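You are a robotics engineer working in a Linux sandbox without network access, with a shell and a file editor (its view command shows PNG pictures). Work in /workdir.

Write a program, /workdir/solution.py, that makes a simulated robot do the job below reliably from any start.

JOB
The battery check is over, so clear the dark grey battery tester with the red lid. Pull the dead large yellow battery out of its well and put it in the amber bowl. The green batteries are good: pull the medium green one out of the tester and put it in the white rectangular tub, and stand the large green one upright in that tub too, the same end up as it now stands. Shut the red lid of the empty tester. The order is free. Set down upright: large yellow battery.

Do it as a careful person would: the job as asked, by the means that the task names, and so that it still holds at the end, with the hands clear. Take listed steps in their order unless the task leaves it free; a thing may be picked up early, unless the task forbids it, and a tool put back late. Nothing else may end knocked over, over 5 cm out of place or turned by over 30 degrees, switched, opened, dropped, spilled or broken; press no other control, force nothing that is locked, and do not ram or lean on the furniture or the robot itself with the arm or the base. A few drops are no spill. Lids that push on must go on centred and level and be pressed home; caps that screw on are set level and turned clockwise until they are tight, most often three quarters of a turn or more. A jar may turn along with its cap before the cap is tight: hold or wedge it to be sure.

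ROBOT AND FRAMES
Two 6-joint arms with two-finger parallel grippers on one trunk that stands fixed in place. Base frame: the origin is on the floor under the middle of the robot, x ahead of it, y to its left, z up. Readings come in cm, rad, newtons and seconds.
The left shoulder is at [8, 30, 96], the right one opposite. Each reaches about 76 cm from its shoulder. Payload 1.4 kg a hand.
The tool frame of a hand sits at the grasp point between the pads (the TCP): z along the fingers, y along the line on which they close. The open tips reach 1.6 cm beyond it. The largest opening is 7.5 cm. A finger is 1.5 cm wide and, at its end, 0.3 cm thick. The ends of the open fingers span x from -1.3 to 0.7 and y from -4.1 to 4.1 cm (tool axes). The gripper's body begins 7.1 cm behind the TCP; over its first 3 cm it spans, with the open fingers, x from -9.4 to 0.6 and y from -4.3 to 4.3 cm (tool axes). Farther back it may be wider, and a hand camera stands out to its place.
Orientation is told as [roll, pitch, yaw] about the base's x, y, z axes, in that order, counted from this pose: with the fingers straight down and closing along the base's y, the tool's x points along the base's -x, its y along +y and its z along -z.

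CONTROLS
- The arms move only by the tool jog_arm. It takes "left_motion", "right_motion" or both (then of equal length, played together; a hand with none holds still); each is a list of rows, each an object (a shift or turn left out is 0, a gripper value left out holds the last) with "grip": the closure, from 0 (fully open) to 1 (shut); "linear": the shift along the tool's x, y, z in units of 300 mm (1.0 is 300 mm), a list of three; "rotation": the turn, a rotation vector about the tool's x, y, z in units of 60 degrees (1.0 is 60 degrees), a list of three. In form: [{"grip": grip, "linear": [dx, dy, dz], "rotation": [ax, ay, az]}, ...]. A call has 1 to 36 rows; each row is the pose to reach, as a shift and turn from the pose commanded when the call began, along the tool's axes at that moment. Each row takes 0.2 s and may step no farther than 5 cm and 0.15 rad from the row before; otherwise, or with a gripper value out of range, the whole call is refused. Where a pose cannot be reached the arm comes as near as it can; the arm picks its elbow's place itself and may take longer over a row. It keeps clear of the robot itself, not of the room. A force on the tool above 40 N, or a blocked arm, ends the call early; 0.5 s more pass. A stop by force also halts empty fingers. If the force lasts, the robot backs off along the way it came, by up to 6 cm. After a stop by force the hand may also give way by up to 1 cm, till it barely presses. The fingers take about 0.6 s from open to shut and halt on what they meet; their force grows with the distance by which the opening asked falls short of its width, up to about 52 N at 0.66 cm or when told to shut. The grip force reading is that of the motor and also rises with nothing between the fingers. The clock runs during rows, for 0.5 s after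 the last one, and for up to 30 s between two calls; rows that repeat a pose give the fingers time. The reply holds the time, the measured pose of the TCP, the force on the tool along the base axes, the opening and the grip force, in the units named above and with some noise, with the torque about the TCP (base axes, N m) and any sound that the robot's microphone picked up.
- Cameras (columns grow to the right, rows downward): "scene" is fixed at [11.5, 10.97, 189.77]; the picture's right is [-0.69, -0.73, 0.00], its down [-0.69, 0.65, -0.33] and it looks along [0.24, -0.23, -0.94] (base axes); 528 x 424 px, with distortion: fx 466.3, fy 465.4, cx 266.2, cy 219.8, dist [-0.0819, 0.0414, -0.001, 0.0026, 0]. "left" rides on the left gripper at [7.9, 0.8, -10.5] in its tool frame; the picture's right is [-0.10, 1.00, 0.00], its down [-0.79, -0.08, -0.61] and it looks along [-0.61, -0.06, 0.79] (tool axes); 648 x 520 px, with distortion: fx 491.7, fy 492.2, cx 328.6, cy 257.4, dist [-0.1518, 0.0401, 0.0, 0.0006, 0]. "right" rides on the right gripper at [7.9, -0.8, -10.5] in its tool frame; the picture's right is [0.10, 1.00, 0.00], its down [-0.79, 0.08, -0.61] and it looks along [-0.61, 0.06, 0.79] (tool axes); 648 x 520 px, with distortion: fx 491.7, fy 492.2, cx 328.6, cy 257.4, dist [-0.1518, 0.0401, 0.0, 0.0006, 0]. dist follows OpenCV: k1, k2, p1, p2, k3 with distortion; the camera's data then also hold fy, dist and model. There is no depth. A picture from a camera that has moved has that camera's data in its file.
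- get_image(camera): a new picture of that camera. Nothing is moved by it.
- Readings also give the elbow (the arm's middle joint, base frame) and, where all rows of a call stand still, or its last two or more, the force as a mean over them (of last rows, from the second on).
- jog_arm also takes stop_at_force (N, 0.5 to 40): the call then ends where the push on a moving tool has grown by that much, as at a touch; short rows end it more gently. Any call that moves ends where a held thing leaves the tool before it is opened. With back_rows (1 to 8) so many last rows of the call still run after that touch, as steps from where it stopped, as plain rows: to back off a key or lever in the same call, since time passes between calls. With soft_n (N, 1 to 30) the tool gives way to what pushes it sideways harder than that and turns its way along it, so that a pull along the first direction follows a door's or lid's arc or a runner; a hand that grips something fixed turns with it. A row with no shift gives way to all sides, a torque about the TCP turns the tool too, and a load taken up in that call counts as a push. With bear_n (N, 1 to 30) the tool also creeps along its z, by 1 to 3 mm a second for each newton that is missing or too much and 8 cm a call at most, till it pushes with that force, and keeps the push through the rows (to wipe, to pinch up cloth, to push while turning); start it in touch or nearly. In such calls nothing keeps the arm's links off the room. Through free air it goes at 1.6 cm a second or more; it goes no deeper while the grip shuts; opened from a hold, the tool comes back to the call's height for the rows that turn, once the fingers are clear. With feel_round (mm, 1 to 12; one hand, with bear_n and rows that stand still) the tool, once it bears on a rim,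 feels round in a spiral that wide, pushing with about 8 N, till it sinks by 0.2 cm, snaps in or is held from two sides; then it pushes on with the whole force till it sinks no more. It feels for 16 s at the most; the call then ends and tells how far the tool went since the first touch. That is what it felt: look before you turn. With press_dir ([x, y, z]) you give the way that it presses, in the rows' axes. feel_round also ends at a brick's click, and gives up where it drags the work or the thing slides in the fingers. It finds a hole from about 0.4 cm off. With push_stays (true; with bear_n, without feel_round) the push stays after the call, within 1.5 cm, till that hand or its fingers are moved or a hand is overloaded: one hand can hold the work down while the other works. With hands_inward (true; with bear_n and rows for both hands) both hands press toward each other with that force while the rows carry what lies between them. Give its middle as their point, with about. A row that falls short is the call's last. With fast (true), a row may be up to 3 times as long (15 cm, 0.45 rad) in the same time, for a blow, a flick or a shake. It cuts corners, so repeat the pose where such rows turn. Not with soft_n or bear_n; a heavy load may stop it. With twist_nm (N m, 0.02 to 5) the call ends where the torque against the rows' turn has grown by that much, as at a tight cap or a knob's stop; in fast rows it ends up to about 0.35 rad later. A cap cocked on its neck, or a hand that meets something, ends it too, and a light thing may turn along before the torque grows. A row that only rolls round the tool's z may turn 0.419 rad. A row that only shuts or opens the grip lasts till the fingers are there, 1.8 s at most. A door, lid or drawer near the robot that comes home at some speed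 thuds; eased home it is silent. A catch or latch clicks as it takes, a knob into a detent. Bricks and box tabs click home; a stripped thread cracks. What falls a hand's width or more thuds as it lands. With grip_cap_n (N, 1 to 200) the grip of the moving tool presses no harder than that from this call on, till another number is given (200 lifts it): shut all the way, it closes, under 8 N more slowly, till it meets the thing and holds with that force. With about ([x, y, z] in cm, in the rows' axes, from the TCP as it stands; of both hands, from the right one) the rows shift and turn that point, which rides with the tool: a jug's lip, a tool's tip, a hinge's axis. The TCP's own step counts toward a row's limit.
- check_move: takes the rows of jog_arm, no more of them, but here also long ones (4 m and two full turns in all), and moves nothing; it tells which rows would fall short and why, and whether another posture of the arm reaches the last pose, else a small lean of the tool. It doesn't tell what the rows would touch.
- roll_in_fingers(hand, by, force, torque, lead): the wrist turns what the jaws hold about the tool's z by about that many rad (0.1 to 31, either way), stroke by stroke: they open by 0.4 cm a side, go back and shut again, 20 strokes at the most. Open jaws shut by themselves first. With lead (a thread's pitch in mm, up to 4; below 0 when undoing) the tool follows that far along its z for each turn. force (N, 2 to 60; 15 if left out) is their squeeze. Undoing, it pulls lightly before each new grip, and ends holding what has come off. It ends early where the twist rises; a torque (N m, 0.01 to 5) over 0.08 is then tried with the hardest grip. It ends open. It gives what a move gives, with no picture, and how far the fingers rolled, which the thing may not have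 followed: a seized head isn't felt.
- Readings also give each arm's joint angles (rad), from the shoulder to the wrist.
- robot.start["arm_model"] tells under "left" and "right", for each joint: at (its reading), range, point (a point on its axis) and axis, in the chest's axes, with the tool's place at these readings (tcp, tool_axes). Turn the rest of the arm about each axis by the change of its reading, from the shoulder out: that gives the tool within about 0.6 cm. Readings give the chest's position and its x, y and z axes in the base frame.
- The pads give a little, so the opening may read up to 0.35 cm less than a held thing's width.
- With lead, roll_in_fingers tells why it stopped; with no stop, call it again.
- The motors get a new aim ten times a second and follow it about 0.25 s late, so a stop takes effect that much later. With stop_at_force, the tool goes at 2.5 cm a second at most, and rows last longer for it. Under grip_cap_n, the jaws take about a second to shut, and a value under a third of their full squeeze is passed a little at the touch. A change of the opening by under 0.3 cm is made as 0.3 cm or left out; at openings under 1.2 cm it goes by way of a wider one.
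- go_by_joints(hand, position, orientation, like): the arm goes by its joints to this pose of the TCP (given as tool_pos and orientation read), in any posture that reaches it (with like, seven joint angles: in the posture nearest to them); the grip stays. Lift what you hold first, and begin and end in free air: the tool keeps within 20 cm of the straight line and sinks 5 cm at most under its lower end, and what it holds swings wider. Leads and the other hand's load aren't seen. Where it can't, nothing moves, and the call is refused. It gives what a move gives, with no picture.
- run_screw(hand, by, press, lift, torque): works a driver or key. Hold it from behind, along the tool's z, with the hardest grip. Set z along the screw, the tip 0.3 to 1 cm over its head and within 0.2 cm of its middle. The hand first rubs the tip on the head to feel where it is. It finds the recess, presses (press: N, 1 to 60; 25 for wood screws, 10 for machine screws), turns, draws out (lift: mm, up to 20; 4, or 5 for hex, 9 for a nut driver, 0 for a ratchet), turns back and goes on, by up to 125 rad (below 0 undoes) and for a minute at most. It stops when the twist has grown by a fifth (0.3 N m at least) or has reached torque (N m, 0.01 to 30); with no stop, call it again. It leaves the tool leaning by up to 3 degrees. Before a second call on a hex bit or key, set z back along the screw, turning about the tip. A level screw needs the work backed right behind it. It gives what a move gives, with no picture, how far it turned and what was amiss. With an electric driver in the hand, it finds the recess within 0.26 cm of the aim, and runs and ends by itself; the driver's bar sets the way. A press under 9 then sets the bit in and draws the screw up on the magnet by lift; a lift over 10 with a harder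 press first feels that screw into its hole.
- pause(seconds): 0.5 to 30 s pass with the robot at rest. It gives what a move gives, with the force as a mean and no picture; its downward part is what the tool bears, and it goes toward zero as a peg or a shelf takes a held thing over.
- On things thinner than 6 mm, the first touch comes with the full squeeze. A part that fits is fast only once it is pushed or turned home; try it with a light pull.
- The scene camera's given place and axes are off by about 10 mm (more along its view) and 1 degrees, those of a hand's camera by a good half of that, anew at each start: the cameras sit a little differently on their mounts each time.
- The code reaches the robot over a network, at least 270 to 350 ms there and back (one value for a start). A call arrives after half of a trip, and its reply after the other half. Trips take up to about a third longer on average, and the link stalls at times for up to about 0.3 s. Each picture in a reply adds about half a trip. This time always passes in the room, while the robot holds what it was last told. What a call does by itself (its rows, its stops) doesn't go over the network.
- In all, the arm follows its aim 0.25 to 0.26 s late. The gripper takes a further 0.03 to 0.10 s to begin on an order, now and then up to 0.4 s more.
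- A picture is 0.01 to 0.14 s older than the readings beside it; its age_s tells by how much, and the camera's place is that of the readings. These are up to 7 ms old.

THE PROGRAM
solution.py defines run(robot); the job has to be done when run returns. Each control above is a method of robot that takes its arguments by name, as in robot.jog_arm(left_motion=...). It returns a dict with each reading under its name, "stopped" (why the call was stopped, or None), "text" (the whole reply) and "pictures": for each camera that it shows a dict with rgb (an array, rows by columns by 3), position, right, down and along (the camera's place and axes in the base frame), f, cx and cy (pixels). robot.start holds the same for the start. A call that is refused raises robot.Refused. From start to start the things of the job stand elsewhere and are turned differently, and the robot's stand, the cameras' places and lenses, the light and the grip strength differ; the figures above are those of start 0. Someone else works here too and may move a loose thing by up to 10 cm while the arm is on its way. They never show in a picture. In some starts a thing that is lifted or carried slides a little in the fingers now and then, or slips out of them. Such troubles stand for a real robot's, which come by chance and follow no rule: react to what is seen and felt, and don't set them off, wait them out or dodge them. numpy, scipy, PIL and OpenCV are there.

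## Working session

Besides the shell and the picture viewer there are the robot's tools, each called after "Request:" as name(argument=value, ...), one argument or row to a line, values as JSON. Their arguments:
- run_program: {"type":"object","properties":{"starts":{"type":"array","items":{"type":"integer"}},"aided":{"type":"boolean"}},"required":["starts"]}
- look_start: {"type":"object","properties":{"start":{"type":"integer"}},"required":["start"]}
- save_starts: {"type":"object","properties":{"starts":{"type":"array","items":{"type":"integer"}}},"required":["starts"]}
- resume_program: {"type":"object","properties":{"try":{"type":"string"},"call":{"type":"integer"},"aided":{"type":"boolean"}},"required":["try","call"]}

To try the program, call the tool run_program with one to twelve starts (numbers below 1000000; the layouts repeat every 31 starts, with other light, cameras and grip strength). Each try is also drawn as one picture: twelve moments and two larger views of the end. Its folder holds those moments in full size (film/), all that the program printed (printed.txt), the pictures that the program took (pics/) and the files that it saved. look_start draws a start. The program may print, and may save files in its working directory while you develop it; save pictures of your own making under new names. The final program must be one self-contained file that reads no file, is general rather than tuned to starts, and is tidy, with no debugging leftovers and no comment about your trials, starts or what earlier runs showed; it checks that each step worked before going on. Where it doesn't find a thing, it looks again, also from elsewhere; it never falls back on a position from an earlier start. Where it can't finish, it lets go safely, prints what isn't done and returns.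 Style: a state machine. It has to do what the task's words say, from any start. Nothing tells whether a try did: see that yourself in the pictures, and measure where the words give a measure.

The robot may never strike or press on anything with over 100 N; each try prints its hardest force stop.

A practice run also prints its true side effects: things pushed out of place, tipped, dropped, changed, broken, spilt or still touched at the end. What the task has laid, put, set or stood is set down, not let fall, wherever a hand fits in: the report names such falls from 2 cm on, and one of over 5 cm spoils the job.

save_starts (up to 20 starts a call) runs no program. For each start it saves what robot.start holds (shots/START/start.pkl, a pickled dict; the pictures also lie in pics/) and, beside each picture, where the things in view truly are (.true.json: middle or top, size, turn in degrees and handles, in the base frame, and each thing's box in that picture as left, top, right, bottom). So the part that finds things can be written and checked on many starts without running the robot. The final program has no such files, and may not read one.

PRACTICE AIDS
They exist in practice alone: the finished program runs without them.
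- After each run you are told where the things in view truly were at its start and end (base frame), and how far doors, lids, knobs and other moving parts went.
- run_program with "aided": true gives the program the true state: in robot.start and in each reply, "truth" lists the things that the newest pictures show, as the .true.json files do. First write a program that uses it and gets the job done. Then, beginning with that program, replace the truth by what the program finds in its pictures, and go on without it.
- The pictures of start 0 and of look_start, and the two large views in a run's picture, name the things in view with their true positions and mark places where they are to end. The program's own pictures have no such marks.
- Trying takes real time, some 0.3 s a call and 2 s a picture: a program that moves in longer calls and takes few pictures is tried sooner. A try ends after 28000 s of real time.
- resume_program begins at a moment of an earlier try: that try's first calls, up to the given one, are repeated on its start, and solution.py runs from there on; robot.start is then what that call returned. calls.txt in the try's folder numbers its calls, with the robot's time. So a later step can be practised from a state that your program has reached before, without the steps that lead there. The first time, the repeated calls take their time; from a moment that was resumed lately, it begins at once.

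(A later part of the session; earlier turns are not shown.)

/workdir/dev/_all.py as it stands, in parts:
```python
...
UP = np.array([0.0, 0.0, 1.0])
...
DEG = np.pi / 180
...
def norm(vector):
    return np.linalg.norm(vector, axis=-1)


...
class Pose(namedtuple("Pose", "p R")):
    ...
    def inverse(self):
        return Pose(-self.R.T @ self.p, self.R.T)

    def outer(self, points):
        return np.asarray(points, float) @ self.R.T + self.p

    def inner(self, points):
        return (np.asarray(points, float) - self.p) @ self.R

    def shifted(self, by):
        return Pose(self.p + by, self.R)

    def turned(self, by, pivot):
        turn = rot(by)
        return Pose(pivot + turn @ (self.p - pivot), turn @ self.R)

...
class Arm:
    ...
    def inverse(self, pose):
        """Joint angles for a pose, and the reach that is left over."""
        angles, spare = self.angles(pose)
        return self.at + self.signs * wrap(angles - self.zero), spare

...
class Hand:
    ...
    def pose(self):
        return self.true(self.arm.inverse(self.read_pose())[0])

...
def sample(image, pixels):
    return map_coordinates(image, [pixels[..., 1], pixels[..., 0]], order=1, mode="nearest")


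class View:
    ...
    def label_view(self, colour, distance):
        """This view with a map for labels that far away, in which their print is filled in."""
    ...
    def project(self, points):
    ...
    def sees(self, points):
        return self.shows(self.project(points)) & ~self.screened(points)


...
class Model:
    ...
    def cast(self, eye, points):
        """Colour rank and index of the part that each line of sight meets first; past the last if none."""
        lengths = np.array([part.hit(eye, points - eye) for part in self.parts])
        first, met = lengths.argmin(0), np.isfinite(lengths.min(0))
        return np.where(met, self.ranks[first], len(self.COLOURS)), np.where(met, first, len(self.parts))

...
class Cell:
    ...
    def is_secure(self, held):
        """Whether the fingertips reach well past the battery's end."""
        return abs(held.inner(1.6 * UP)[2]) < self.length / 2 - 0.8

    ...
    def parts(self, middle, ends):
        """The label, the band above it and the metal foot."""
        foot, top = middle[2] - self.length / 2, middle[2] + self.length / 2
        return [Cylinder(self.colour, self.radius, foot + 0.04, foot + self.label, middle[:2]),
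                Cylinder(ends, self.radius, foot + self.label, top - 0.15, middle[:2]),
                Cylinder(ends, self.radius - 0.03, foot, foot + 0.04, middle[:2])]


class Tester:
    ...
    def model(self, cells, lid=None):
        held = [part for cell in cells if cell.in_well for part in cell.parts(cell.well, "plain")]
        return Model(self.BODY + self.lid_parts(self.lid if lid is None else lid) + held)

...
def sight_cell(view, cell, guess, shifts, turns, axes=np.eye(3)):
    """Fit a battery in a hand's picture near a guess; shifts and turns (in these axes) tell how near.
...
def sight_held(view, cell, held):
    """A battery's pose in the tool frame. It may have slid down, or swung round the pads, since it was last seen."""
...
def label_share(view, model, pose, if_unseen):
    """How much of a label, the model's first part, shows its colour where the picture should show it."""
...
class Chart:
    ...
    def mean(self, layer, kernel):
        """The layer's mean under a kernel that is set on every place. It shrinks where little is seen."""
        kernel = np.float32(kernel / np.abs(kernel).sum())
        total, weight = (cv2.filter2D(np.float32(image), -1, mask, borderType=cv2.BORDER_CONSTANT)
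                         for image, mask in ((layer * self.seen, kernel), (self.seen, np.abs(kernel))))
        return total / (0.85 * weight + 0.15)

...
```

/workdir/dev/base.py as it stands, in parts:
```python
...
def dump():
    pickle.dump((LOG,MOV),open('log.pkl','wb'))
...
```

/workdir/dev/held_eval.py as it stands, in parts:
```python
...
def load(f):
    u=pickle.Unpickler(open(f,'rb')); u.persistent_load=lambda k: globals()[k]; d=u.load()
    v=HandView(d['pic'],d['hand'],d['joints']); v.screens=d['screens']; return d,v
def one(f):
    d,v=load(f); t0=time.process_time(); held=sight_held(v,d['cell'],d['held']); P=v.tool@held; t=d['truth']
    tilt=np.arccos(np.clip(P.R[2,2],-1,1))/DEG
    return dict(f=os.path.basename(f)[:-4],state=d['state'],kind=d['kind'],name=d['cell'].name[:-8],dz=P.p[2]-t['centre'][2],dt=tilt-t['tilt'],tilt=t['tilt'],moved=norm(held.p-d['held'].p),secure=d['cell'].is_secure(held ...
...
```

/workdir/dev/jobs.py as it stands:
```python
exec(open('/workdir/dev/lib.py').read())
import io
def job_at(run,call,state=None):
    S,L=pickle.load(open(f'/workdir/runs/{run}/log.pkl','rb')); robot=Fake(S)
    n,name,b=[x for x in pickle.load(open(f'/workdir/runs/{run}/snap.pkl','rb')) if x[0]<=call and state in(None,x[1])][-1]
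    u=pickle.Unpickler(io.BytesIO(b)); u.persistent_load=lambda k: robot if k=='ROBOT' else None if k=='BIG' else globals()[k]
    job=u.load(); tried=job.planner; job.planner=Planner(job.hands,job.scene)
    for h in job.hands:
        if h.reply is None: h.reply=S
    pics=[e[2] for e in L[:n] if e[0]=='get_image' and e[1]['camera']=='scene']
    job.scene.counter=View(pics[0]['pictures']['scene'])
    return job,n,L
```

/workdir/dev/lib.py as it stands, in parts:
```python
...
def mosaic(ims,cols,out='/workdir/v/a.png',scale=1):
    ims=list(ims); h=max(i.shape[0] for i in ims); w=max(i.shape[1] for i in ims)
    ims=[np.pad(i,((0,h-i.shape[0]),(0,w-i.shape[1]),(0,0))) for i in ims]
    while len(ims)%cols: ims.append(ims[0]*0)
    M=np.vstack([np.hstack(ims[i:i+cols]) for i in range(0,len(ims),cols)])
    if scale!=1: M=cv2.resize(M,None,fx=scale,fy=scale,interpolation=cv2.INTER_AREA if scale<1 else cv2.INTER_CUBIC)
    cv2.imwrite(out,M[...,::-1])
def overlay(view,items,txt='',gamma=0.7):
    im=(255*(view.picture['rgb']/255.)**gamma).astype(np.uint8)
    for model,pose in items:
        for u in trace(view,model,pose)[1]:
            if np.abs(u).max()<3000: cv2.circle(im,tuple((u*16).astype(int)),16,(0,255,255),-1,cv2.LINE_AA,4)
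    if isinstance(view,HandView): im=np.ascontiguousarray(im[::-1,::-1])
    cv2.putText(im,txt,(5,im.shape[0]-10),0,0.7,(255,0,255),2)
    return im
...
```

```bash
cd /workdir && cat > dev/held_show.py <<'E'
exec(open('/workdir/dev/held_eval.py').read().split("def one(f)")[0])
ims=[]
for name in sys.argv[1:]:
    d,v=load(f'/workdir/dev/held/{name}.pkl'); c=d['cell']; held=sight_held(v,c,d['held']); P=v.tool@held
    ims.append(overlay(v,[(c.model,P)],name))
    m=v.label_view(c.colour,norm(P.p-v.camera.p)).maps[c.colour]
    ims.append(np.repeat((np.clip(m/1.1+0.5,0,1)*255).astype(np.uint8)[::-1,::-1,None],3,2))
mosaic(ims,4,scale=0.6)
E
python3 dev/held_show.py 079_start283_073 074_start218_073 075_start227_070 079_start283_119 073_start186_122 077_start263_183; python3 - <<'E'
import pickle
R=pickle.load(open('/workdir/dev/held0.res','rb'))
for r in R:
    if r['kind']=='top' and (r['moved']>0.6 or not r['secure']): print(r['f'],r['state'],r['name'],f"dz {r['dz']:.2f} dt {r['dt']:.0f} tilt {r['tilt']} moved {r['moved']:.2f} secure {r['secure']} w {r['w']:.2f}")
E
```

```text
040_start0_142 lift large yellow dz 0.56 dt -1 tilt 1 moved 0.61 secure True w -0.05
042_start17_106 lift medium green dz 0.38 dt 2 tilt 0 moved 0.98 secure True w -0.09
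042_start8_168 lift medium green dz 0.18 dt 2 tilt 0 moved 0.72 secure True w -0.11
066_start94_037 lift large green dz -0.03 dt 1 tilt 0 moved 1.82 secure True w -0.08
073_start201_070 lift large green dz 0.23 dt 1 tilt 0 moved 2.12 secure False w -0.09
073_start201_130 carry large green dz 0.20 dt -3 tilt 5 moved 1.73 secure True w -0.05
073_start204_132 carry large yellow dz -0.29 dt 3 tilt 0 moved 0.75 secure True w -0.07
074_start222_109 carry medium green dz -0.06 dt -0 tilt 1 moved 1.44 secure True w -0.12
074_start239_037 lift large green dz 0.07 dt 0 tilt 0 moved 2.45 secure False w -0.23
074_start239_172 lift medium green dz -0.53 dt 8 tilt 0 moved 0.78 secure True w -0.10
075_start227_070 lift large yellow dz 0.28 dt 12 tilt 0 moved 0.88 secure True w -0.07
075_start235_067 lift medium green dz 0.28 dt 2 tilt 1 moved 2.37 secure False w -0.17
075_start235_070 carry medium green dz 0.33 dt -1 tilt 5 moved 1.21 secure False w -0.17
075_start238_128 lift large yellow dz 0.09 dt 0 tilt 1 moved 1.15 secure True w -0.07
076_start235_002 lift medium green dz 0.20 dt 2 tilt 0 moved 2.38 secure False w -0.17
076_start235_060 lift medium green dz 0.18 dt 1 tilt 2 moved 2.87 secure False w -0.17
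079_start283_073 lift large yellow dz 1.48 dt 1 tilt 0 moved 1.15 secure True w -0.12
```

View /workdir/v/a.png

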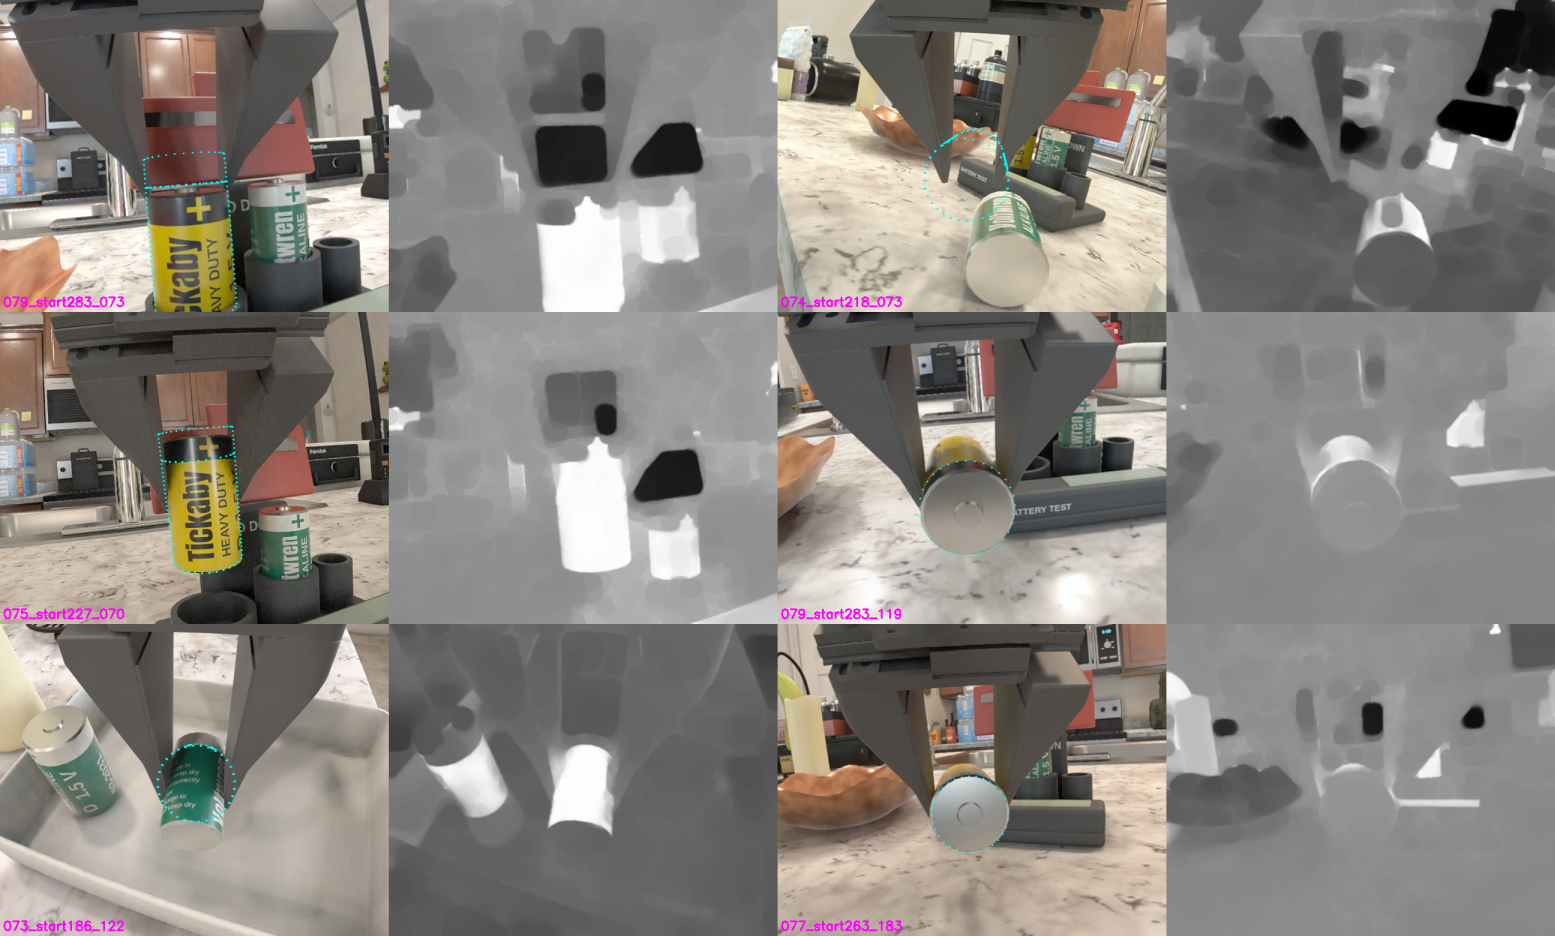

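```bash
cd /workdir && cat > dev/held_cands.py <<'E'
exec(open('/workdir/dev/held_eval.py').read().split("def one(f)")[0])
def shares(view, model, pose, index, colour):
    part, eye = model.parts[index], pose.inner(view.camera.p)
    across = np.linspace(-0.8, 0.8, 7) * part.radius
    points = np.stack(np.meshgrid(across, across, np.linspace(*part.ends, 12)[1:-1]), -1).reshape(-1, 3)
    points = points[norm(points[:, :2]) < 0.85 * part.radius] + part.centre
    pixels = view.project(pose.outer(points))
    seen = view.sees(pose.outer(points)) & (model.cast(eye, points)[1] == index)
    return sample(view.maps[colour], pixels[seen]), len(points)
def one(f):
    d,view=load(f); held=d['held']; cell=d['cell']; t=d['truth']; C=[]
    guesses = [held.shifted(-far * view.tool.R[2]) for far in (0, 1.4, 2.8)]
    guesses += [held.turned([0, swing * DEG, 0], 0 * UP) for swing in (-20, 20, -40, 40)]
    labels=view.label_view(cell.colour,norm((view.tool@held).p-view.camera.p))
    for guess in guesses:
        P, found = sight_cell(view, cell, view.tool @ guess, [0.7, 0.2, 0.7], [0.04, 0.15, 0.04], view.tool.R)
        h=view.tool.inverse()@P
        C.append(dict(found=found,dz=P.p[2]-t['centre'][2],dt=np.arccos(np.clip(P.R[2,2],-1,1))/DEG-t['tilt'],lab=shares(labels,cell.model,P,0,cell.colour),band=shares(labels,cell.model,P,1,cell.colour),raw=label_share(view,cell.model,P,0),moved=norm(h.p-held.p),turned=np.arccos(np.clip(h.R[:,2]@held.R[:,2],-1,1))/DEG,secure=cell.is_secure(h)))
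    P=view.tool@held
    return dict(f=os.path.basename(f)[:-4],state=d['state'],kind=d['kind'],name=cell.name[:-8],C=C,tilt=t['tilt'],prior=dict(dz=P.p[2]-t['centre'][2],dt=np.arccos(np.clip(P.R[2,2],-1,1))/DEG-t['tilt']))
if __name__=='__main__':
    F=sorted(glob.glob('/workdir/dev/held/*.pkl'))
    pickle.dump(Pool(2).map(one,F,8),open(sys.argv[1],'wb'))
E
time OMP_NUM_THREADS=1 python3 dev/held_cands.py dev/cands0.res
```

```text
real	4m40.410s
user	9m9.610s
sys	0m2.189s
```

```bash
cd /workdir && cat > dev/held_sel.py <<'E'
import pickle,sys,numpy as np
R=pickle.load(open(sys.argv[1],'rb'))
def sh(x,th,unseen=0):
    v,n=x
    return np.mean(v>th) if len(v)>10 else unseen
def bad(c): return abs(c['dz'])>0.8 or abs(c['dt'])>9.5
def current(r):
    best,least=r['prior'],0.45
    for c in r['C']:
        if c['found']>least: best=c
        least=max(least,c['found'],0.55)
        if c['found']>0.65: break
    return best
def make(th,wl,wb,pen,nmin=3,stop=0.65):
    def sel(r):
        best,top=r['prior'],-9
        for k,c in enumerate(r['C']):
            s=c['found']+wl*sh(c['lab'],th)-wb*sh(c['band'],th)-pen*(k>0)
            if c['found']>(0.45 if k==0 else 0.55) and s>top: best,top=c,s
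            if k>=nmin-1 and best.get('found',0)>stop: break
        return best
    return sel
def report(name,sel,show=False):
    B=[(r,sel(r)) for r in R]; b=[(r,c) for r,c in B if bad(c)]
    top=[c for r,c in B if r['kind']=='top']
    print(name,'bad top',sum(r['kind']=='top' for r,c in b),'bad other',sum(r['kind']!='top' for r,c in b),'top rms dz %.3f dt %.2f'%(np.std([c['dz'] for c in top]),np.sqrt(np.mean([c['dt']**2 for c in top]))))
    if show:
        for r,c in b:
            print('  ',r['f'],r['state'],r['kind'],r['name'],'tilt',r['tilt'],'prior %.2f %.0f'%(r['prior']['dz'],r['prior']['dt']),'chosen',[i for i,x in enumerate(r['C']) if x is c])
            for x in r['C']: print('        f %.2f dz %5.2f dt %4.0f lab %.2f (%d) band %.2f raw %.2f'%(x['found'],x['dz'],x['dt'],sh(x['lab'],0.2),len(x['lab'][0]),sh(x['band'],0.2),x['raw']))
if __name__=='__main__':
    report('current',current,len(sys.argv)>2)
    for th in (0.1,0.2,0.3):
        for wl,wb in ((0,0),(0.5,0),(0.5,0.25),(1,0),(1,0.5)):
            for nmin in (3,7):
                report(f'th {th} wl {wl} wb {wb} n {nmin}',make(th,wl,wb,0.05,nmin))
E
python3 dev/held_sel.py dev/cands0.res show
```

```text
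current bad top 2 bad other 13 top rms dz 0.219 dt 1.86
   040_start0_037 lift side large green tilt 88 prior -0.05 2 chosen [6]
        f 0.62 dz -0.26 dt    1 lab 0.77 (144) band 0.00 raw 0.65
        f 0.58 dz -0.26 dt    1 lab 0.76 (143) band 0.00 raw 0.63
        f 0.00 dz -2.85 dt    2 lab 0.00 (221) band 0.00 raw 0.00
        f 0.45 dz -0.03 dt    8 lab 0.70 (197) band 0.00 raw 0.59
        f 0.54 dz -0.69 dt  -14 lab 0.85 (41) band 0.00 raw 0.85
        f 0.28 dz  0.49 dt   26 lab 0.47 (294) band 0.00 raw 0.40
        f 0.85 dz -1.20 dt  -27 lab 0.00 (0) band 0.00 raw 0.00
   042_start9_195 lift neck large yellow tilt 89 prior -1.01 -1 chosen [0]
        f 0.70 dz -1.27 dt    3 lab 1.00 (370) band 0.22 raw 0.96
        f 0.71 dz -1.25 dt    4 lab 1.00 (370) band 0.19 raw 0.97
        f 0.49 dz -3.79 dt    0 lab 1.00 (369) band 0.09 raw 0.99
        f 0.67 dz -1.24 dt    4 lab 1.00 (370) band 0.18 raw 0.97
        f 0.67 dz -1.27 dt    3 lab 1.00 (370) band 0.22 raw 0.96
        f 0.29 dz -1.88 dt  -29 lab 1.00 (290) band 0.04 raw 0.97
        f 0.34 dz  0.13 dt   38 lab 0.96 (366) band 0.24 raw 0.90
   066_start142_217 lift side medium green tilt 89 prior -0.16 2 chosen [4]
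        f 0.57 dz -0.11 dt    1 lab 0.44 (87) band 0.00 raw 0.33
        f 0.57 dz -0.11 dt    1 lab 0.44 (87) band 0.00 raw 0.33
        f 0.04 dz -2.09 dt   -2 lab 0.00 (109) band 0.00 raw 0.00
        f 0.36 dz  0.17 dt   10 lab 0.39 (150) band 0.00 raw 0.25
        f 0.92 dz -0.55 dt  -17 lab 0.00 (0) band 0.00 raw 0.00
        f 0.00 dz  0.60 dt   30 lab 0.21 (258) band 0.00 raw 0.13
        f 0.25 dz -1.52 dt  -34 lab 0.00 (8) band 0.00 raw 0.00
   066_start142_220 carry side medium green tilt 93 prior 0.17 1 chosen [4]
        f 0.57 dz  0.17 dt    1 lab 0.22 (87) band 0.00 raw 0.21
        f 0.57 dz  0.16 dt    1 lab 0.22 (87) band 0.00 raw 0.21
        f 0.08 dz -2.67 dt    1 lab 0.10 (185) band 0.00 raw 0.10
        f 0.57 dz  0.16 dt    1 lab 0.22 (87) band 0.00 raw 0.21
        f 0.74 dz -0.25 dt  -16 lab 0.00 (0) band 0.00 raw 0.00
        f 0.00 dz  0.78 dt   20 lab 0.15 (218) band 0.00 raw 0.10
        f 0.27 dz -1.33 dt  -51 lab 0.05 (125) band 0.00 raw 0.07
   073_start186_122 lift side medium green tilt 90 prior -0.22 -0 chosen [6]
        f 0.57 dz -0.29 dt    1 lab 0.96 (312) band 0.03 raw 0.93
        f 0.53 dz -0.29 dt    1 lab 0.96 (314) band 0.03 raw 0.93
        f 0.32 dz -1.76 dt    5 lab 0.99 (296) band 1.00 raw 0.99
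        f 0.57 dz -0.29 dt    1 lab 0.96 (312) band 0.03 raw 0.93
        f 0.51 dz -0.55 dt    7 lab 0.99 (285) band 0.02 raw 0.92
        f 0.47 dz -1.18 dt  -12 lab 1.00 (330) band 0.01 raw 1.00
        f 0.57 dz  0.86 dt   44 lab 0.00 (0) band 0.00 raw 0.00
   073_start204_057 lift side large green tilt 90 prior 0.15 -2 chosen [6]
        f 0.55 dz  0.14 dt   -0 lab 0.62 (232) band 0.01 raw 0.50
        f 0.55 dz  0.14 dt   -0 lab 0.62 (232) band 0.01 raw 0.50
        f 0.33 dz -0.80 dt    4 lab 0.55 (272) band 0.00 raw 0.40
        f 0.57 dz  0.14 dt   -0 lab 0.62 (232) band 0.01 raw 0.50
        f 0.58 dz  0.12 dt   -0 lab 0.63 (231) band 0.01 raw 0.52
        f 0.25 dz  0.55 dt   31 lab 0.37 (340) band 0.07 raw 0.30
        f 0.62 dz  0.41 dt  -37 lab 0.00 (0) band 0.20 raw 0.00
   073_start204_063 carry side large green tilt 122 prior -0.30 -37 chosen [0]
        f 0.68 dz -0.53 dt  -27 lab 1.00 (24) band 0.04 raw 1.00
        f 0.52 dz -0.74 dt  -44 lab 0.00 (0) band 0.19 raw 0.00
        f 0.51 dz -1.91 dt  -43 lab 0.00 (0) band 0.00 raw 0.00
        f 0.59 dz  0.32 dt    0 lab 1.00 (230) band 0.01 raw 0.78
        f 0.31 dz -0.94 dt  -48 lab 0.00 (0) band 0.16 raw 0.00
        f 0.60 dz  0.32 dt    1 lab 1.00 (231) band 0.01 raw 0.78
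        f 0.00 dz -1.04 dt  -72 lab 0.00 (164) band 0.51 raw 0.00
   074_start218_073 lift side large green tilt 90 prior 3.16 -1 chosen []
        f 0.10 dz  2.72 dt   -5 lab 0.00 (55) band 0.00 raw 0.00
        f 0.21 dz  1.13 dt    8 lab 0.00 (8) band 0.00 raw 0.00
        f 0.20 dz  1.06 dt    8 lab 0.00 (8) band 0.00 raw 0.00
        f 0.27 dz  4.50 dt  -17 lab 0.01 (99) band 0.00 raw 0.00
        f 0.05 dz  2.15 dt   12 lab 0.00 (0) band 0.00 raw 0.00
        f 0.00 dz  4.06 dt  -47 lab 0.00 (302) band 0.16 raw 0.00
        f 0.16 dz  2.17 dt   34 lab 0.23 (84) band 0.00 raw 0.19
   075_start227_070 lift top large yellow tilt 0 prior -0.03 0 chosen [3]
        f 0.61 dz  0.02 dt    1 lab 1.00 (364) band 0.35 raw 0.79
        f 0.59 dz  0.02 dt    1 lab 1.00 (364) band 0.34 raw 0.79
        f 0.34 dz -1.74 dt    2 lab 0.82 (369) band 1.00 raw 0.64
        f 0.68 dz  0.28 dt   12 lab 1.00 (357) band 0.19 raw 0.76
        f 0.82 dz  0.01 dt    1 lab 1.00 (364) band 0.35 raw 0.79
        f 0.50 dz -0.20 dt   15 lab 1.00 (349) band 0.52 raw 0.78
        f 0.34 dz -0.28 dt   28 lab 1.00 (359) band 0.43 raw 0.81
   077_start260_164 lift side large yellow tilt 89 prior -0.23 2 chosen [4]
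        f 0.56 dz -0.24 dt    2 lab 0.91 (64) band 0.00 raw 0.58
        f 0.57 dz -0.24 dt    2 lab 0.91 (64) band 0.00 raw 0.58
        f 0.02 dz -2.70 dt   -1 lab 0.00 (130) band 0.00 raw 0.00
        f 0.43 dz  0.08 dt    9 lab 0.89 (117) band 0.00 raw 0.55
        f 0.96 dz -0.97 dt  -18 lab 0.00 (0) band 0.00 raw 0.00
        f 0.34 dz  0.75 dt   25 lab 0.54 (230) band 0.00 raw 0.35
        f 0.12 dz  0.09 dt  -39 lab 0.00 (78) band 0.33 raw 0.00
   077_start260_168 carry side large yellow tilt 105 prior -1.14 -20 chosen [0]
        f 0.48 dz -1.28 dt  -18 lab 0.00 (0) band 0.00 raw 0.00
        f 0.52 dz -1.80 dt  -28 lab 0.00 (0) band 0.00 raw 0.00
        f 0.16 dz -3.53 dt  -24 lab 0.00 (0) band 0.00 raw 0.00
        f 0.53 dz -0.38 dt   -0 lab 0.90 (62) band 0.00 raw 0.19
        f 0.13 dz -2.03 dt  -35 lab 0.00 (0) band 0.00 raw 0.00
        f 0.48 dz -0.39 dt   -1 lab 0.95 (57) band 0.00 raw 0.18
        f 0.00 dz -0.93 dt  -58 lab 0.00 (218) band 0.51 raw 0.00
   077_start263_183 lift side large yellow tilt 89 prior -0.32 1 chosen [4]
        f 0.29 dz -0.29 dt    0 lab 0.42 (12) band 0.00 raw 0.33
        f 0.30 dz -0.30 dt    0 lab 0.42 (12) band 0.00 raw 0.33
        f 0.11 dz -1.77 dt   -6 lab 0.00 (9) band 0.00 raw 0.00
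        f 0.29 dz  0.11 dt   13 lab 0.26 (94) band 0.00 raw 0.22
        f 0.87 dz -1.28 dt  -16 lab 0.00 (0) band 0.00 raw 0.00
        f 0.00 dz  0.37 dt   30 lab 0.13 (226) band 0.00 raw 0.09
        f 0.25 dz -1.69 dt  -28 lab 0.00 (13) band 0.00 raw 0.00
   077_start263_187 carry side large yellow tilt 95 prior -1.32 -16 chosen [0]
        f 0.87 dz -1.43 dt  -18 lab 0.00 (0) band 0.00 raw 0.00
        f 0.50 dz -1.55 dt  -21 lab 0.00 (0) band 0.00 raw 0.00
        f 0.14 dz -4.60 dt  -20 lab 0.00 (0) band 0.00 raw 0.00
        f 0.26 dz -0.39 dt    2 lab 0.50 (16) band 0.00 raw 0.12
        f 0.23 dz -1.87 dt  -29 lab 0.00 (20) band 0.00 raw 0.00
        f 0.15 dz -0.27 dt   14 lab 0.40 (97) band 0.00 raw 0.06
        f 0.00 dz -0.56 dt  -60 lab 0.00 (275) band 0.30 raw 0.00
   079_start283_073 lift top large yellow tilt 0 prior 2.54 1 chosen [0]
        f 0.78 dz  1.48 dt    1 lab 0.79 (368) band 0.00 raw 0.60
        f 0.78 dz  0.18 dt    1 lab 1.00 (254) band 0.25 raw 0.80
        f 0.79 dz  0.27 dt    4 lab 1.00 (253) band 0.20 raw 0.81
        f 0.75 dz  1.60 dt    3 lab 0.77 (368) band 0.00 raw 0.58
        f 0.66 dz  1.34 dt    6 lab 0.81 (370) band 0.00 raw 0.61
        f 0.31 dz  2.60 dt   32 lab 0.56 (303) band 0.00 raw 0.44
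        f 0.57 dz  1.24 dt   11 lab 0.82 (359) band 0.00 raw 0.58
   079_start283_119 lift side large yellow tilt 89 prior 0.03 2 chosen [6]
        f 0.63 dz -0.13 dt    2 lab 0.99 (73) band 0.00 raw 0.71
        f 0.63 dz -0.13 dt    2 lab 0.99 (73) band 0.00 raw 0.71
        f 0.06 dz -2.40 dt    1 lab 0.00 (143) band 0.00 raw 0.00
        f 0.55 dz  0.14 dt    8 lab 0.92 (119) band 0.00 raw 0.64
        f 0.58 dz -0.44 dt   -7 lab 1.00 (18) band 0.00 raw 0.89
        f 0.34 dz  0.68 dt   21 lab 0.63 (212) band 0.00 raw 0.47
        f 0.89 dz -1.39 dt  -32 lab 0.00 (0) band 0.00 raw 0.00
th 0.1 wl 0 wb 0 n 3 bad top 2 bad other 13 top rms dz 0.219 dt 1.86
th 0.1 wl 0 wb 0 n 7 bad top 1 bad other 14 top rms dz 0.220 dt 1.95
th 0.1 wl 0.5 wb 0 n 3 bad top 1 bad other 6 top rms dz 0.209 dt 1.87
th 0.1 wl 0.5 wb 0 n 7 bad top 0 bad other 7 top rms dz 0.210 dt 1.96
th 0.1 wl 0.5 wb 0.25 n 3 bad top 1 bad other 6 top rms dz 0.209 dt 1.87
th 0.1 wl 0.5 wb 0.25 n 7 bad top 1 bad other 7 top rms dz 0.210 dt 2.11
th 0.1 wl 1 wb 0 n 3 bad top 1 bad other 6 top rms dz 0.209 dt 1.87
th 0.1 wl 1 wb 0 n 7 bad top 0 bad other 7 top rms dz 0.210 dt 1.96
th 0.1 wl 1 wb 0.5 n 3 bad top 1 bad other 6 top rms dz 0.210 dt 1.88
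th 0.1 wl 1 wb 0.5 n 7 bad top 1 bad other 7 top rms dz 0.210 dt 2.19
th 0.2 wl 0 wb 0 n 3 bad top 2 bad other 13 top rms dz 0.219 dt 1.86
th 0.2 wl 0 wb 0 n 7 bad top 1 bad other 14 top rms dz 0.220 dt 1.95
th 0.2 wl 0.5 wb 0 n 3 bad top 1 bad other 8 top rms dz 0.209 dt 1.87
th 0.2 wl 0.5 wb 0 n 7 bad top 0 bad other 9 top rms dz 0.210 dt 1.96
th 0.2 wl 0.5 wb 0.25 n 3 bad top 1 bad other 8 top rms dz 0.209 dt 1.87
th 0.2 wl 0.5 wb 0.25 n 7 bad top 1 bad other 9 top rms dz 0.210 dt 2.10
th 0.2 wl 1 wb 0 n 3 bad top 1 bad other 6 top rms dz 0.209 dt 1.87
th 0.2 wl 1 wb 0 n 7 bad top 0 bad other 7 top rms dz 0.210 dt 1.96
th 0.2 wl 1 wb 0.5 n 3 bad top 1 bad other 6 top rms dz 0.209 dt 1.87
th 0.2 wl 1 wb 0.5 n 7 bad top 1 bad other 7 top rms dz 0.210 dt 2.17
th 0.3 wl 0 wb 0 n 3 bad top 2 bad other 13 top rms dz 0.219 dt 1.86
th 0.3 wl 0 wb 0 n 7 bad top 1 bad other 14 top rms dz 0.220 dt 1.95
th 0.3 wl 0.5 wb 0 n 3 bad top 1 bad other 8 top rms dz 0.209 dt 1.87
th 0.3 wl 0.5 wb 0 n 7 bad top 0 bad other 9 top rms dz 0.210 dt 1.96
th 0.3 wl 0.5 wb 0.25 n 3 bad top 1 bad other 8 top rms dz 0.209 dt 1.87
th 0.3 wl 0.5 wb 0.25 n 7 bad top 1 bad other 9 top rms dz 0.210 dt 2.10
th 0.3 wl 1 wb 0 n 3 bad top 1 bad other 7 top rms dz 0.209 dt 1.87
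th 0.3 wl 1 wb 0 n 7 bad top 0 bad other 8 top rms dz 0.211 dt 1.97
th 0.3 wl 1 wb 0.5 n 3 bad top 1 bad other 7 top rms dz 0.209 dt 1.87
th 0.3 wl 1 wb 0.5 n 7 bad top 1 bad other 8 top rms dz 0.210 dt 2.18
```

```bash
cd /workdir && cat > dev/held_sel2.py <<'E'
exec(open('/workdir/dev/held_sel.py').read().split("if __name__")[0])
def make2(th,wl,base,pt,pm,least):
    def sel(r):
        best,top=r['prior'],base+wl*sh(r['C'][0]['lab'],th)*(r['C'][0]['moved']<0.6 or 0.5)
        for k,c in enumerate(r['C']):
            s=c['found']+wl*sh(c['lab'],th)-pt*c['turned']/57.3-pm*c['moved']
            if c['found']>least and s>top: best,top=c,s
        return best
    return sel
for th in (0.1,0.15):
  for wl in (0.6,1,1.5):
    for pt in (0,0.2,0.4):
      for pm in (0,0.04):
        for least in (0.45,0.5):
            report(f'th {th} wl {wl} pt {pt} pm {pm} least {least}',make2(th,wl,0.45,pt,pm,least))
report('x',make2(0.1,1,0.45,0.2,0,0.45),True)
E
python3 dev/held_sel2.py dev/cands0.res
```

```text
th 0.1 wl 0.6 pt 0 pm 0 least 0.45 bad top 0 bad other 7 top rms dz 0.212 dt 2.12
th 0.1 wl 0.6 pt 0 pm 0 least 0.5 bad top 0 bad other 6 top rms dz 0.212 dt 2.12
th 0.1 wl 0.6 pt 0 pm 0.04 least 0.45 bad top 0 bad other 5 top rms dz 0.211 dt 2.07
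th 0.1 wl 0.6 pt 0 pm 0.04 least 0.5 bad top 0 bad other 4 top rms dz 0.211 dt 2.07
th 0.1 wl 0.6 pt 0.2 pm 0 least 0.45 bad top 0 bad other 5 top rms dz 0.211 dt 2.02
th 0.1 wl 0.6 pt 0.2 pm 0 least 0.5 bad top 0 bad other 4 top rms dz 0.211 dt 2.02
th 0.1 wl 0.6 pt 0.2 pm 0.04 least 0.45 bad top 0 bad other 5 top rms dz 0.210 dt 1.94
th 0.1 wl 0.6 pt 0.2 pm 0.04 least 0.5 bad top 0 bad other 4 top rms dz 0.210 dt 1.94
th 0.1 wl 0.6 pt 0.4 pm 0 least 0.45 bad top 0 bad other 5 top rms dz 0.210 dt 1.92
th 0.1 wl 0.6 pt 0.4 pm 0 least 0.5 bad top 0 bad other 4 top rms dz 0.210 dt 1.92
th 0.1 wl 0.6 pt 0.4 pm 0.04 least 0.45 bad top 0 bad other 5 top rms dz 0.208 dt 1.85
th 0.1 wl 0.6 pt 0.4 pm 0.04 least 0.5 bad top 0 bad other 4 top rms dz 0.208 dt 1.85
th 0.1 wl 1 pt 0 pm 0 least 0.45 bad top 0 bad other 8 top rms dz 0.212 dt 2.12
th 0.1 wl 1 pt 0 pm 0 least 0.5 bad top 0 bad other 7 top rms dz 0.212 dt 2.12
th 0.1 wl 1 pt 0 pm 0.04 least 0.45 bad top 0 bad other 6 top rms dz 0.211 dt 2.07
th 0.1 wl 1 pt 0 pm 0.04 least 0.5 bad top 0 bad other 5 top rms dz 0.211 dt 2.07
th 0.1 wl 1 pt 0.2 pm 0 least 0.45 bad top 0 bad other 5 top rms dz 0.211 dt 2.02
th 0.1 wl 1 pt 0.2 pm 0 least 0.5 bad top 0 bad other 4 top rms dz 0.211 dt 2.02
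th 0.1 wl 1 pt 0.2 pm 0.04 least 0.45 bad top 0 bad other 5 top rms dz 0.210 dt 1.94
th 0.1 wl 1 pt 0.2 pm 0.04 least 0.5 bad top 0 bad other 4 top rms dz 0.210 dt 1.94
th 0.1 wl 1 pt 0.4 pm 0 least 0.45 bad top 0 bad other 5 top rms dz 0.210 dt 1.92
th 0.1 wl 1 pt 0.4 pm 0 least 0.5 bad top 0 bad other 4 top rms dz 0.210 dt 1.92
th 0.1 wl 1 pt 0.4 pm 0.04 least 0.45 bad top 0 bad other 5 top rms dz 0.208 dt 1.85
th 0.1 wl 1 pt 0.4 pm 0.04 least 0.5 bad top 0 bad other 4 top rms dz 0.208 dt 1.85
th 0.1 wl 1.5 pt 0 pm 0 least 0.45 bad top 0 bad other 8 top rms dz 0.212 dt 2.12
th 0.1 wl 1.5 pt 0 pm 0 least 0.5 bad top 0 bad other 7 top rms dz 0.212 dt 2.12
th 0.1 wl 1.5 pt 0 pm 0.04 least 0.45 bad top 0 bad other 6 top rms dz 0.211 dt 2.07
th 0.1 wl 1.5 pt 0 pm 0.04 least 0.5 bad top 0 bad other 5 top rms dz 0.211 dt 2.07
th 0.1 wl 1.5 pt 0.2 pm 0 least 0.45 bad top 0 bad other 6 top rms dz 0.211 dt 2.02
th 0.1 wl 1.5 pt 0.2 pm 0 least 0.5 bad top 0 bad other 5 top rms dz 0.211 dt 2.02
th 0.1 wl 1.5 pt 0.2 pm 0.04 least 0.45 bad top 0 bad other 6 top rms dz 0.210 dt 1.94
th 0.1 wl 1.5 pt 0.2 pm 0.04 least 0.5 bad top 0 bad other 5 top rms dz 0.210 dt 1.94
th 0.1 wl 1.5 pt 0.4 pm 0 least 0.45 bad top 0 bad other 5 top rms dz 0.210 dt 1.92
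th 0.1 wl 1.5 pt 0.4 pm 0 least 0.5 bad top 0 bad other 4 top rms dz 0.210 dt 1.92
th 0.1 wl 1.5 pt 0.4 pm 0.04 least 0.45 bad top 0 bad other 5 top rms dz 0.208 dt 1.85
th 0.1 wl 1.5 pt 0.4 pm 0.04 least 0.5 bad top 0 bad other 4 top rms dz 0.208 dt 1.85
th 0.15 wl 0.6 pt 0 pm 0 least 0.45 bad top 0 bad other 9 top rms dz 0.212 dt 2.12
th 0.15 wl 0.6 pt 0 pm 0 least 0.5 bad top 0 bad other 8 top rms dz 0.212 dt 2.12
th 0.15 wl 0.6 pt 0 pm 0.04 least 0.45 bad top 0 bad other 6 top rms dz 0.211 dt 2.07
th 0.15 wl 0.6 pt 0 pm 0.04 least 0.5 bad top 0 bad other 5 top rms dz 0.211 dt 2.07
th 0.15 wl 0.6 pt 0.2 pm 0 least 0.45 bad top 0 bad other 5 top rms dz 0.211 dt 2.02
th 0.15 wl 0.6 pt 0.2 pm 0 least 0.5 bad top 0 bad other 4 top rms dz 0.211 dt 2.02
th 0.15 wl 0.6 pt 0.2 pm 0.04 least 0.45 bad top 0 bad other 5 top rms dz 0.210 dt 1.94
th 0.15 wl 0.6 pt 0.2 pm 0.04 least 0.5 bad top 0 bad other 4 top rms dz 0.210 dt 1.94
th 0.15 wl 0.6 pt 0.4 pm 0 least 0.45 bad top 0 bad other 5 top rms dz 0.210 dt 1.92
th 0.15 wl 0.6 pt 0.4 pm 0 least 0.5 bad top 0 bad other 4 top rms dz 0.210 dt 1.92
th 0.15 wl 0.6 pt 0.4 pm 0.04 least 0.45 bad top 0 bad other 5 top rms dz 0.208 dt 1.85
th 0.15 wl 0.6 pt 0.4 pm 0.04 least 0.5 bad top 0 bad other 4 top rms dz 0.208 dt 1.85
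th 0.15 wl 1 pt 0 pm 0 least 0.45 bad top 0 bad other 8 top rms dz 0.212 dt 2.12
th 0.15 wl 1 pt 0 pm 0 least 0.5 bad top 0 bad other 7 top rms dz 0.212 dt 2.12
th 0.15 wl 1 pt 0 pm 0.04 least 0.45 bad top 0 bad other 6 top rms dz 0.211 dt 2.07
th 0.15 wl 1 pt 0 pm 0.04 least 0.5 bad top 0 bad other 5 top rms dz 0.211 dt 2.07
th 0.15 wl 1 pt 0.2 pm 0 least 0.45 bad top 0 bad other 5 top rms dz 0.211 dt 2.02
th 0.15 wl 1 pt 0.2 pm 0 least 0.5 bad top 0 bad other 4 top rms dz 0.211 dt 2.02
th 0.15 wl 1 pt 0.2 pm 0.04 least 0.45 bad top 0 bad other 5 top rms dz 0.210 dt 1.94
th 0.15 wl 1 pt 0.2 pm 0.04 least 0.5 bad top 0 bad other 4 top rms dz 0.210 dt 1.94
th 0.15 wl 1 pt 0.4 pm 0 least 0.45 bad top 0 bad other 5 top rms dz 0.210 dt 1.92
th 0.15 wl 1 pt 0.4 pm 0 least 0.5 bad top 0 bad other 4 top rms dz 0.210 dt 1.92
th 0.15 wl 1 pt 0.4 pm 0.04 least 0.45 bad top 0 bad other 5 top rms dz 0.208 dt 1.85
th 0.15 wl 1 pt 0.4 pm 0.04 least 0.5 bad top 0 bad other 4 top rms dz 0.208 dt 1.85
th 0.15 wl 1.5 pt 0 pm 0 least 0.45 bad top 0 bad other 8 top rms dz 0.212 dt 2.12
th 0.15 wl 1.5 pt 0 pm 0 least 0.5 bad top 0 bad other 7 top rms dz 0.212 dt 2.12
th 0.15 wl 1.5 pt 0 pm 0.04 least 0.45 bad top 0 bad other 6 top rms dz 0.211 dt 2.07
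th 0.15 wl 1.5 pt 0 pm 0.04 least 0.5 bad top 0 bad other 5 top rms dz 0.211 dt 2.07
th 0.15 wl 1.5 pt 0.2 pm 0 least 0.45 bad top 0 bad other 6 top rms dz 0.211 dt 2.02
th 0.15 wl 1.5 pt 0.2 pm 0 least 0.5 bad top 0 bad other 5 top rms dz 0.211 dt 2.02
th 0.15 wl 1.5 pt 0.2 pm 0.04 least 0.45 bad top 0 bad other 6 top rms dz 0.210 dt 1.94
th 0.15 wl 1.5 pt 0.2 pm 0.04 least 0.5 bad top 0 bad other 5 top rms dz 0.210 dt 1.94
th 0.15 wl 1.5 pt 0.4 pm 0 least 0.45 bad top 0 bad other 5 top rms dz 0.210 dt 1.92
th 0.15 wl 1.5 pt 0.4 pm 0 least 0.5 bad top 0 bad other 4 top rms dz 0.210 dt 1.92
th 0.15 wl 1.5 pt 0.4 pm 0.04 least 0.45 bad top 0 bad other 5 top rms dz 0.208 dt 1.85
th 0.15 wl 1.5 pt 0.4 pm 0.04 least 0.5 bad top 0 bad other 4 top rms dz 0.208 dt 1.85
x bad top 0 bad other 5 top rms dz 0.211 dt 2.02
   042_start9_195 lift neck large yellow tilt 89 prior -1.01 -1 chosen [1]
        f 0.70 dz -1.27 dt    3 lab 1.00 (370) band 0.22 raw 0.96
        f 0.71 dz -1.25 dt    4 lab 1.00 (370) band 0.19 raw 0.97
        f 0.49 dz -3.79 dt    0 lab 1.00 (369) band 0.09 raw 0.99
        f 0.67 dz -1.24 dt    4 lab 1.00 (370) band 0.18 raw 0.97
        f 0.67 dz -1.27 dt    3 lab 1.00 (370) band 0.22 raw 0.96
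        f 0.29 dz -1.88 dt  -29 lab 1.00 (290) band 0.04 raw 0.97
        f 0.34 dz  0.13 dt   38 lab 0.96 (366) band 0.24 raw 0.90
   065_start22_070 carry side medium green tilt 95 prior -0.08 2 chosen [6]
        f 0.22 dz -0.21 dt    1 lab 0.00 (0) band 0.00 raw 0.00
        f 0.29 dz -0.64 dt    7 lab 0.00 (0) band 0.00 raw 0.00
        f 0.10 dz -2.12 dt  -10 lab 0.07 (146) band 0.00 raw 0.00
        f 0.17 dz -0.70 dt   -9 lab 0.38 (94) band 0.00 raw 0.00
        f 0.36 dz  0.01 dt   23 lab 0.15 (48) band 0.00 raw 0.00
        f 0.00 dz -1.06 dt  -34 lab 0.16 (286) band 0.00 raw 0.00
        f 0.49 dz  0.24 dt   27 lab 0.20 (82) band 0.00 raw 0.00
   073_start204_063 carry side large green tilt 122 prior -0.30 -37 chosen [0]
        f 0.68 dz -0.53 dt  -27 lab 1.00 (24) band 0.04 raw 1.00
        f 0.52 dz -0.74 dt  -44 lab 0.00 (0) band 0.19 raw 0.00
        f 0.51 dz -1.91 dt  -43 lab 0.00 (0) band 0.00 raw 0.00
        f 0.59 dz  0.32 dt    0 lab 1.00 (230) band 0.01 raw 0.78
        f 0.31 dz -0.94 dt  -48 lab 0.00 (0) band 0.16 raw 0.00
        f 0.60 dz  0.32 dt    1 lab 1.00 (231) band 0.01 raw 0.78
        f 0.00 dz -1.04 dt  -72 lab 0.00 (164) band 0.51 raw 0.00
   074_start218_073 lift side large green tilt 90 prior 3.16 -1 chosen []
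        f 0.10 dz  2.72 dt   -5 lab 0.00 (55) band 0.00 raw 0.00
        f 0.21 dz  1.13 dt    8 lab 0.00 (8) band 0.00 raw 0.00
        f 0.20 dz  1.06 dt    8 lab 0.00 (8) band 0.00 raw 0.00
        f 0.27 dz  4.50 dt  -17 lab 0.01 (99) band 0.00 raw 0.00
        f 0.05 dz  2.15 dt   12 lab 0.00 (0) band 0.00 raw 0.00
        f 0.00 dz  4.06 dt  -47 lab 0.00 (302) band 0.16 raw 0.00
        f 0.16 dz  2.17 dt   34 lab 0.23 (84) band 0.00 raw 0.19
   077_start263_187 carry side large yellow tilt 95 prior -1.32 -16 chosen [0]
        f 0.87 dz -1.43 dt  -18 lab 0.00 (0) band 0.00 raw 0.00
        f 0.50 dz -1.55 dt  -21 lab 0.00 (0) band 0.00 raw 0.00
        f 0.14 dz -4.60 dt  -20 lab 0.00 (0) band 0.00 raw 0.00
        f 0.26 dz -0.39 dt    2 lab 0.50 (16) band 0.00 raw 0.12
        f 0.23 dz -1.87 dt  -29 lab 0.00 (20) band 0.00 raw 0.00
        f 0.15 dz -0.27 dt   14 lab 0.40 (97) band 0.00 raw 0.06
        f 0.00 dz -0.56 dt  -60 lab 0.00 (275) band 0.30 raw 0.00
```

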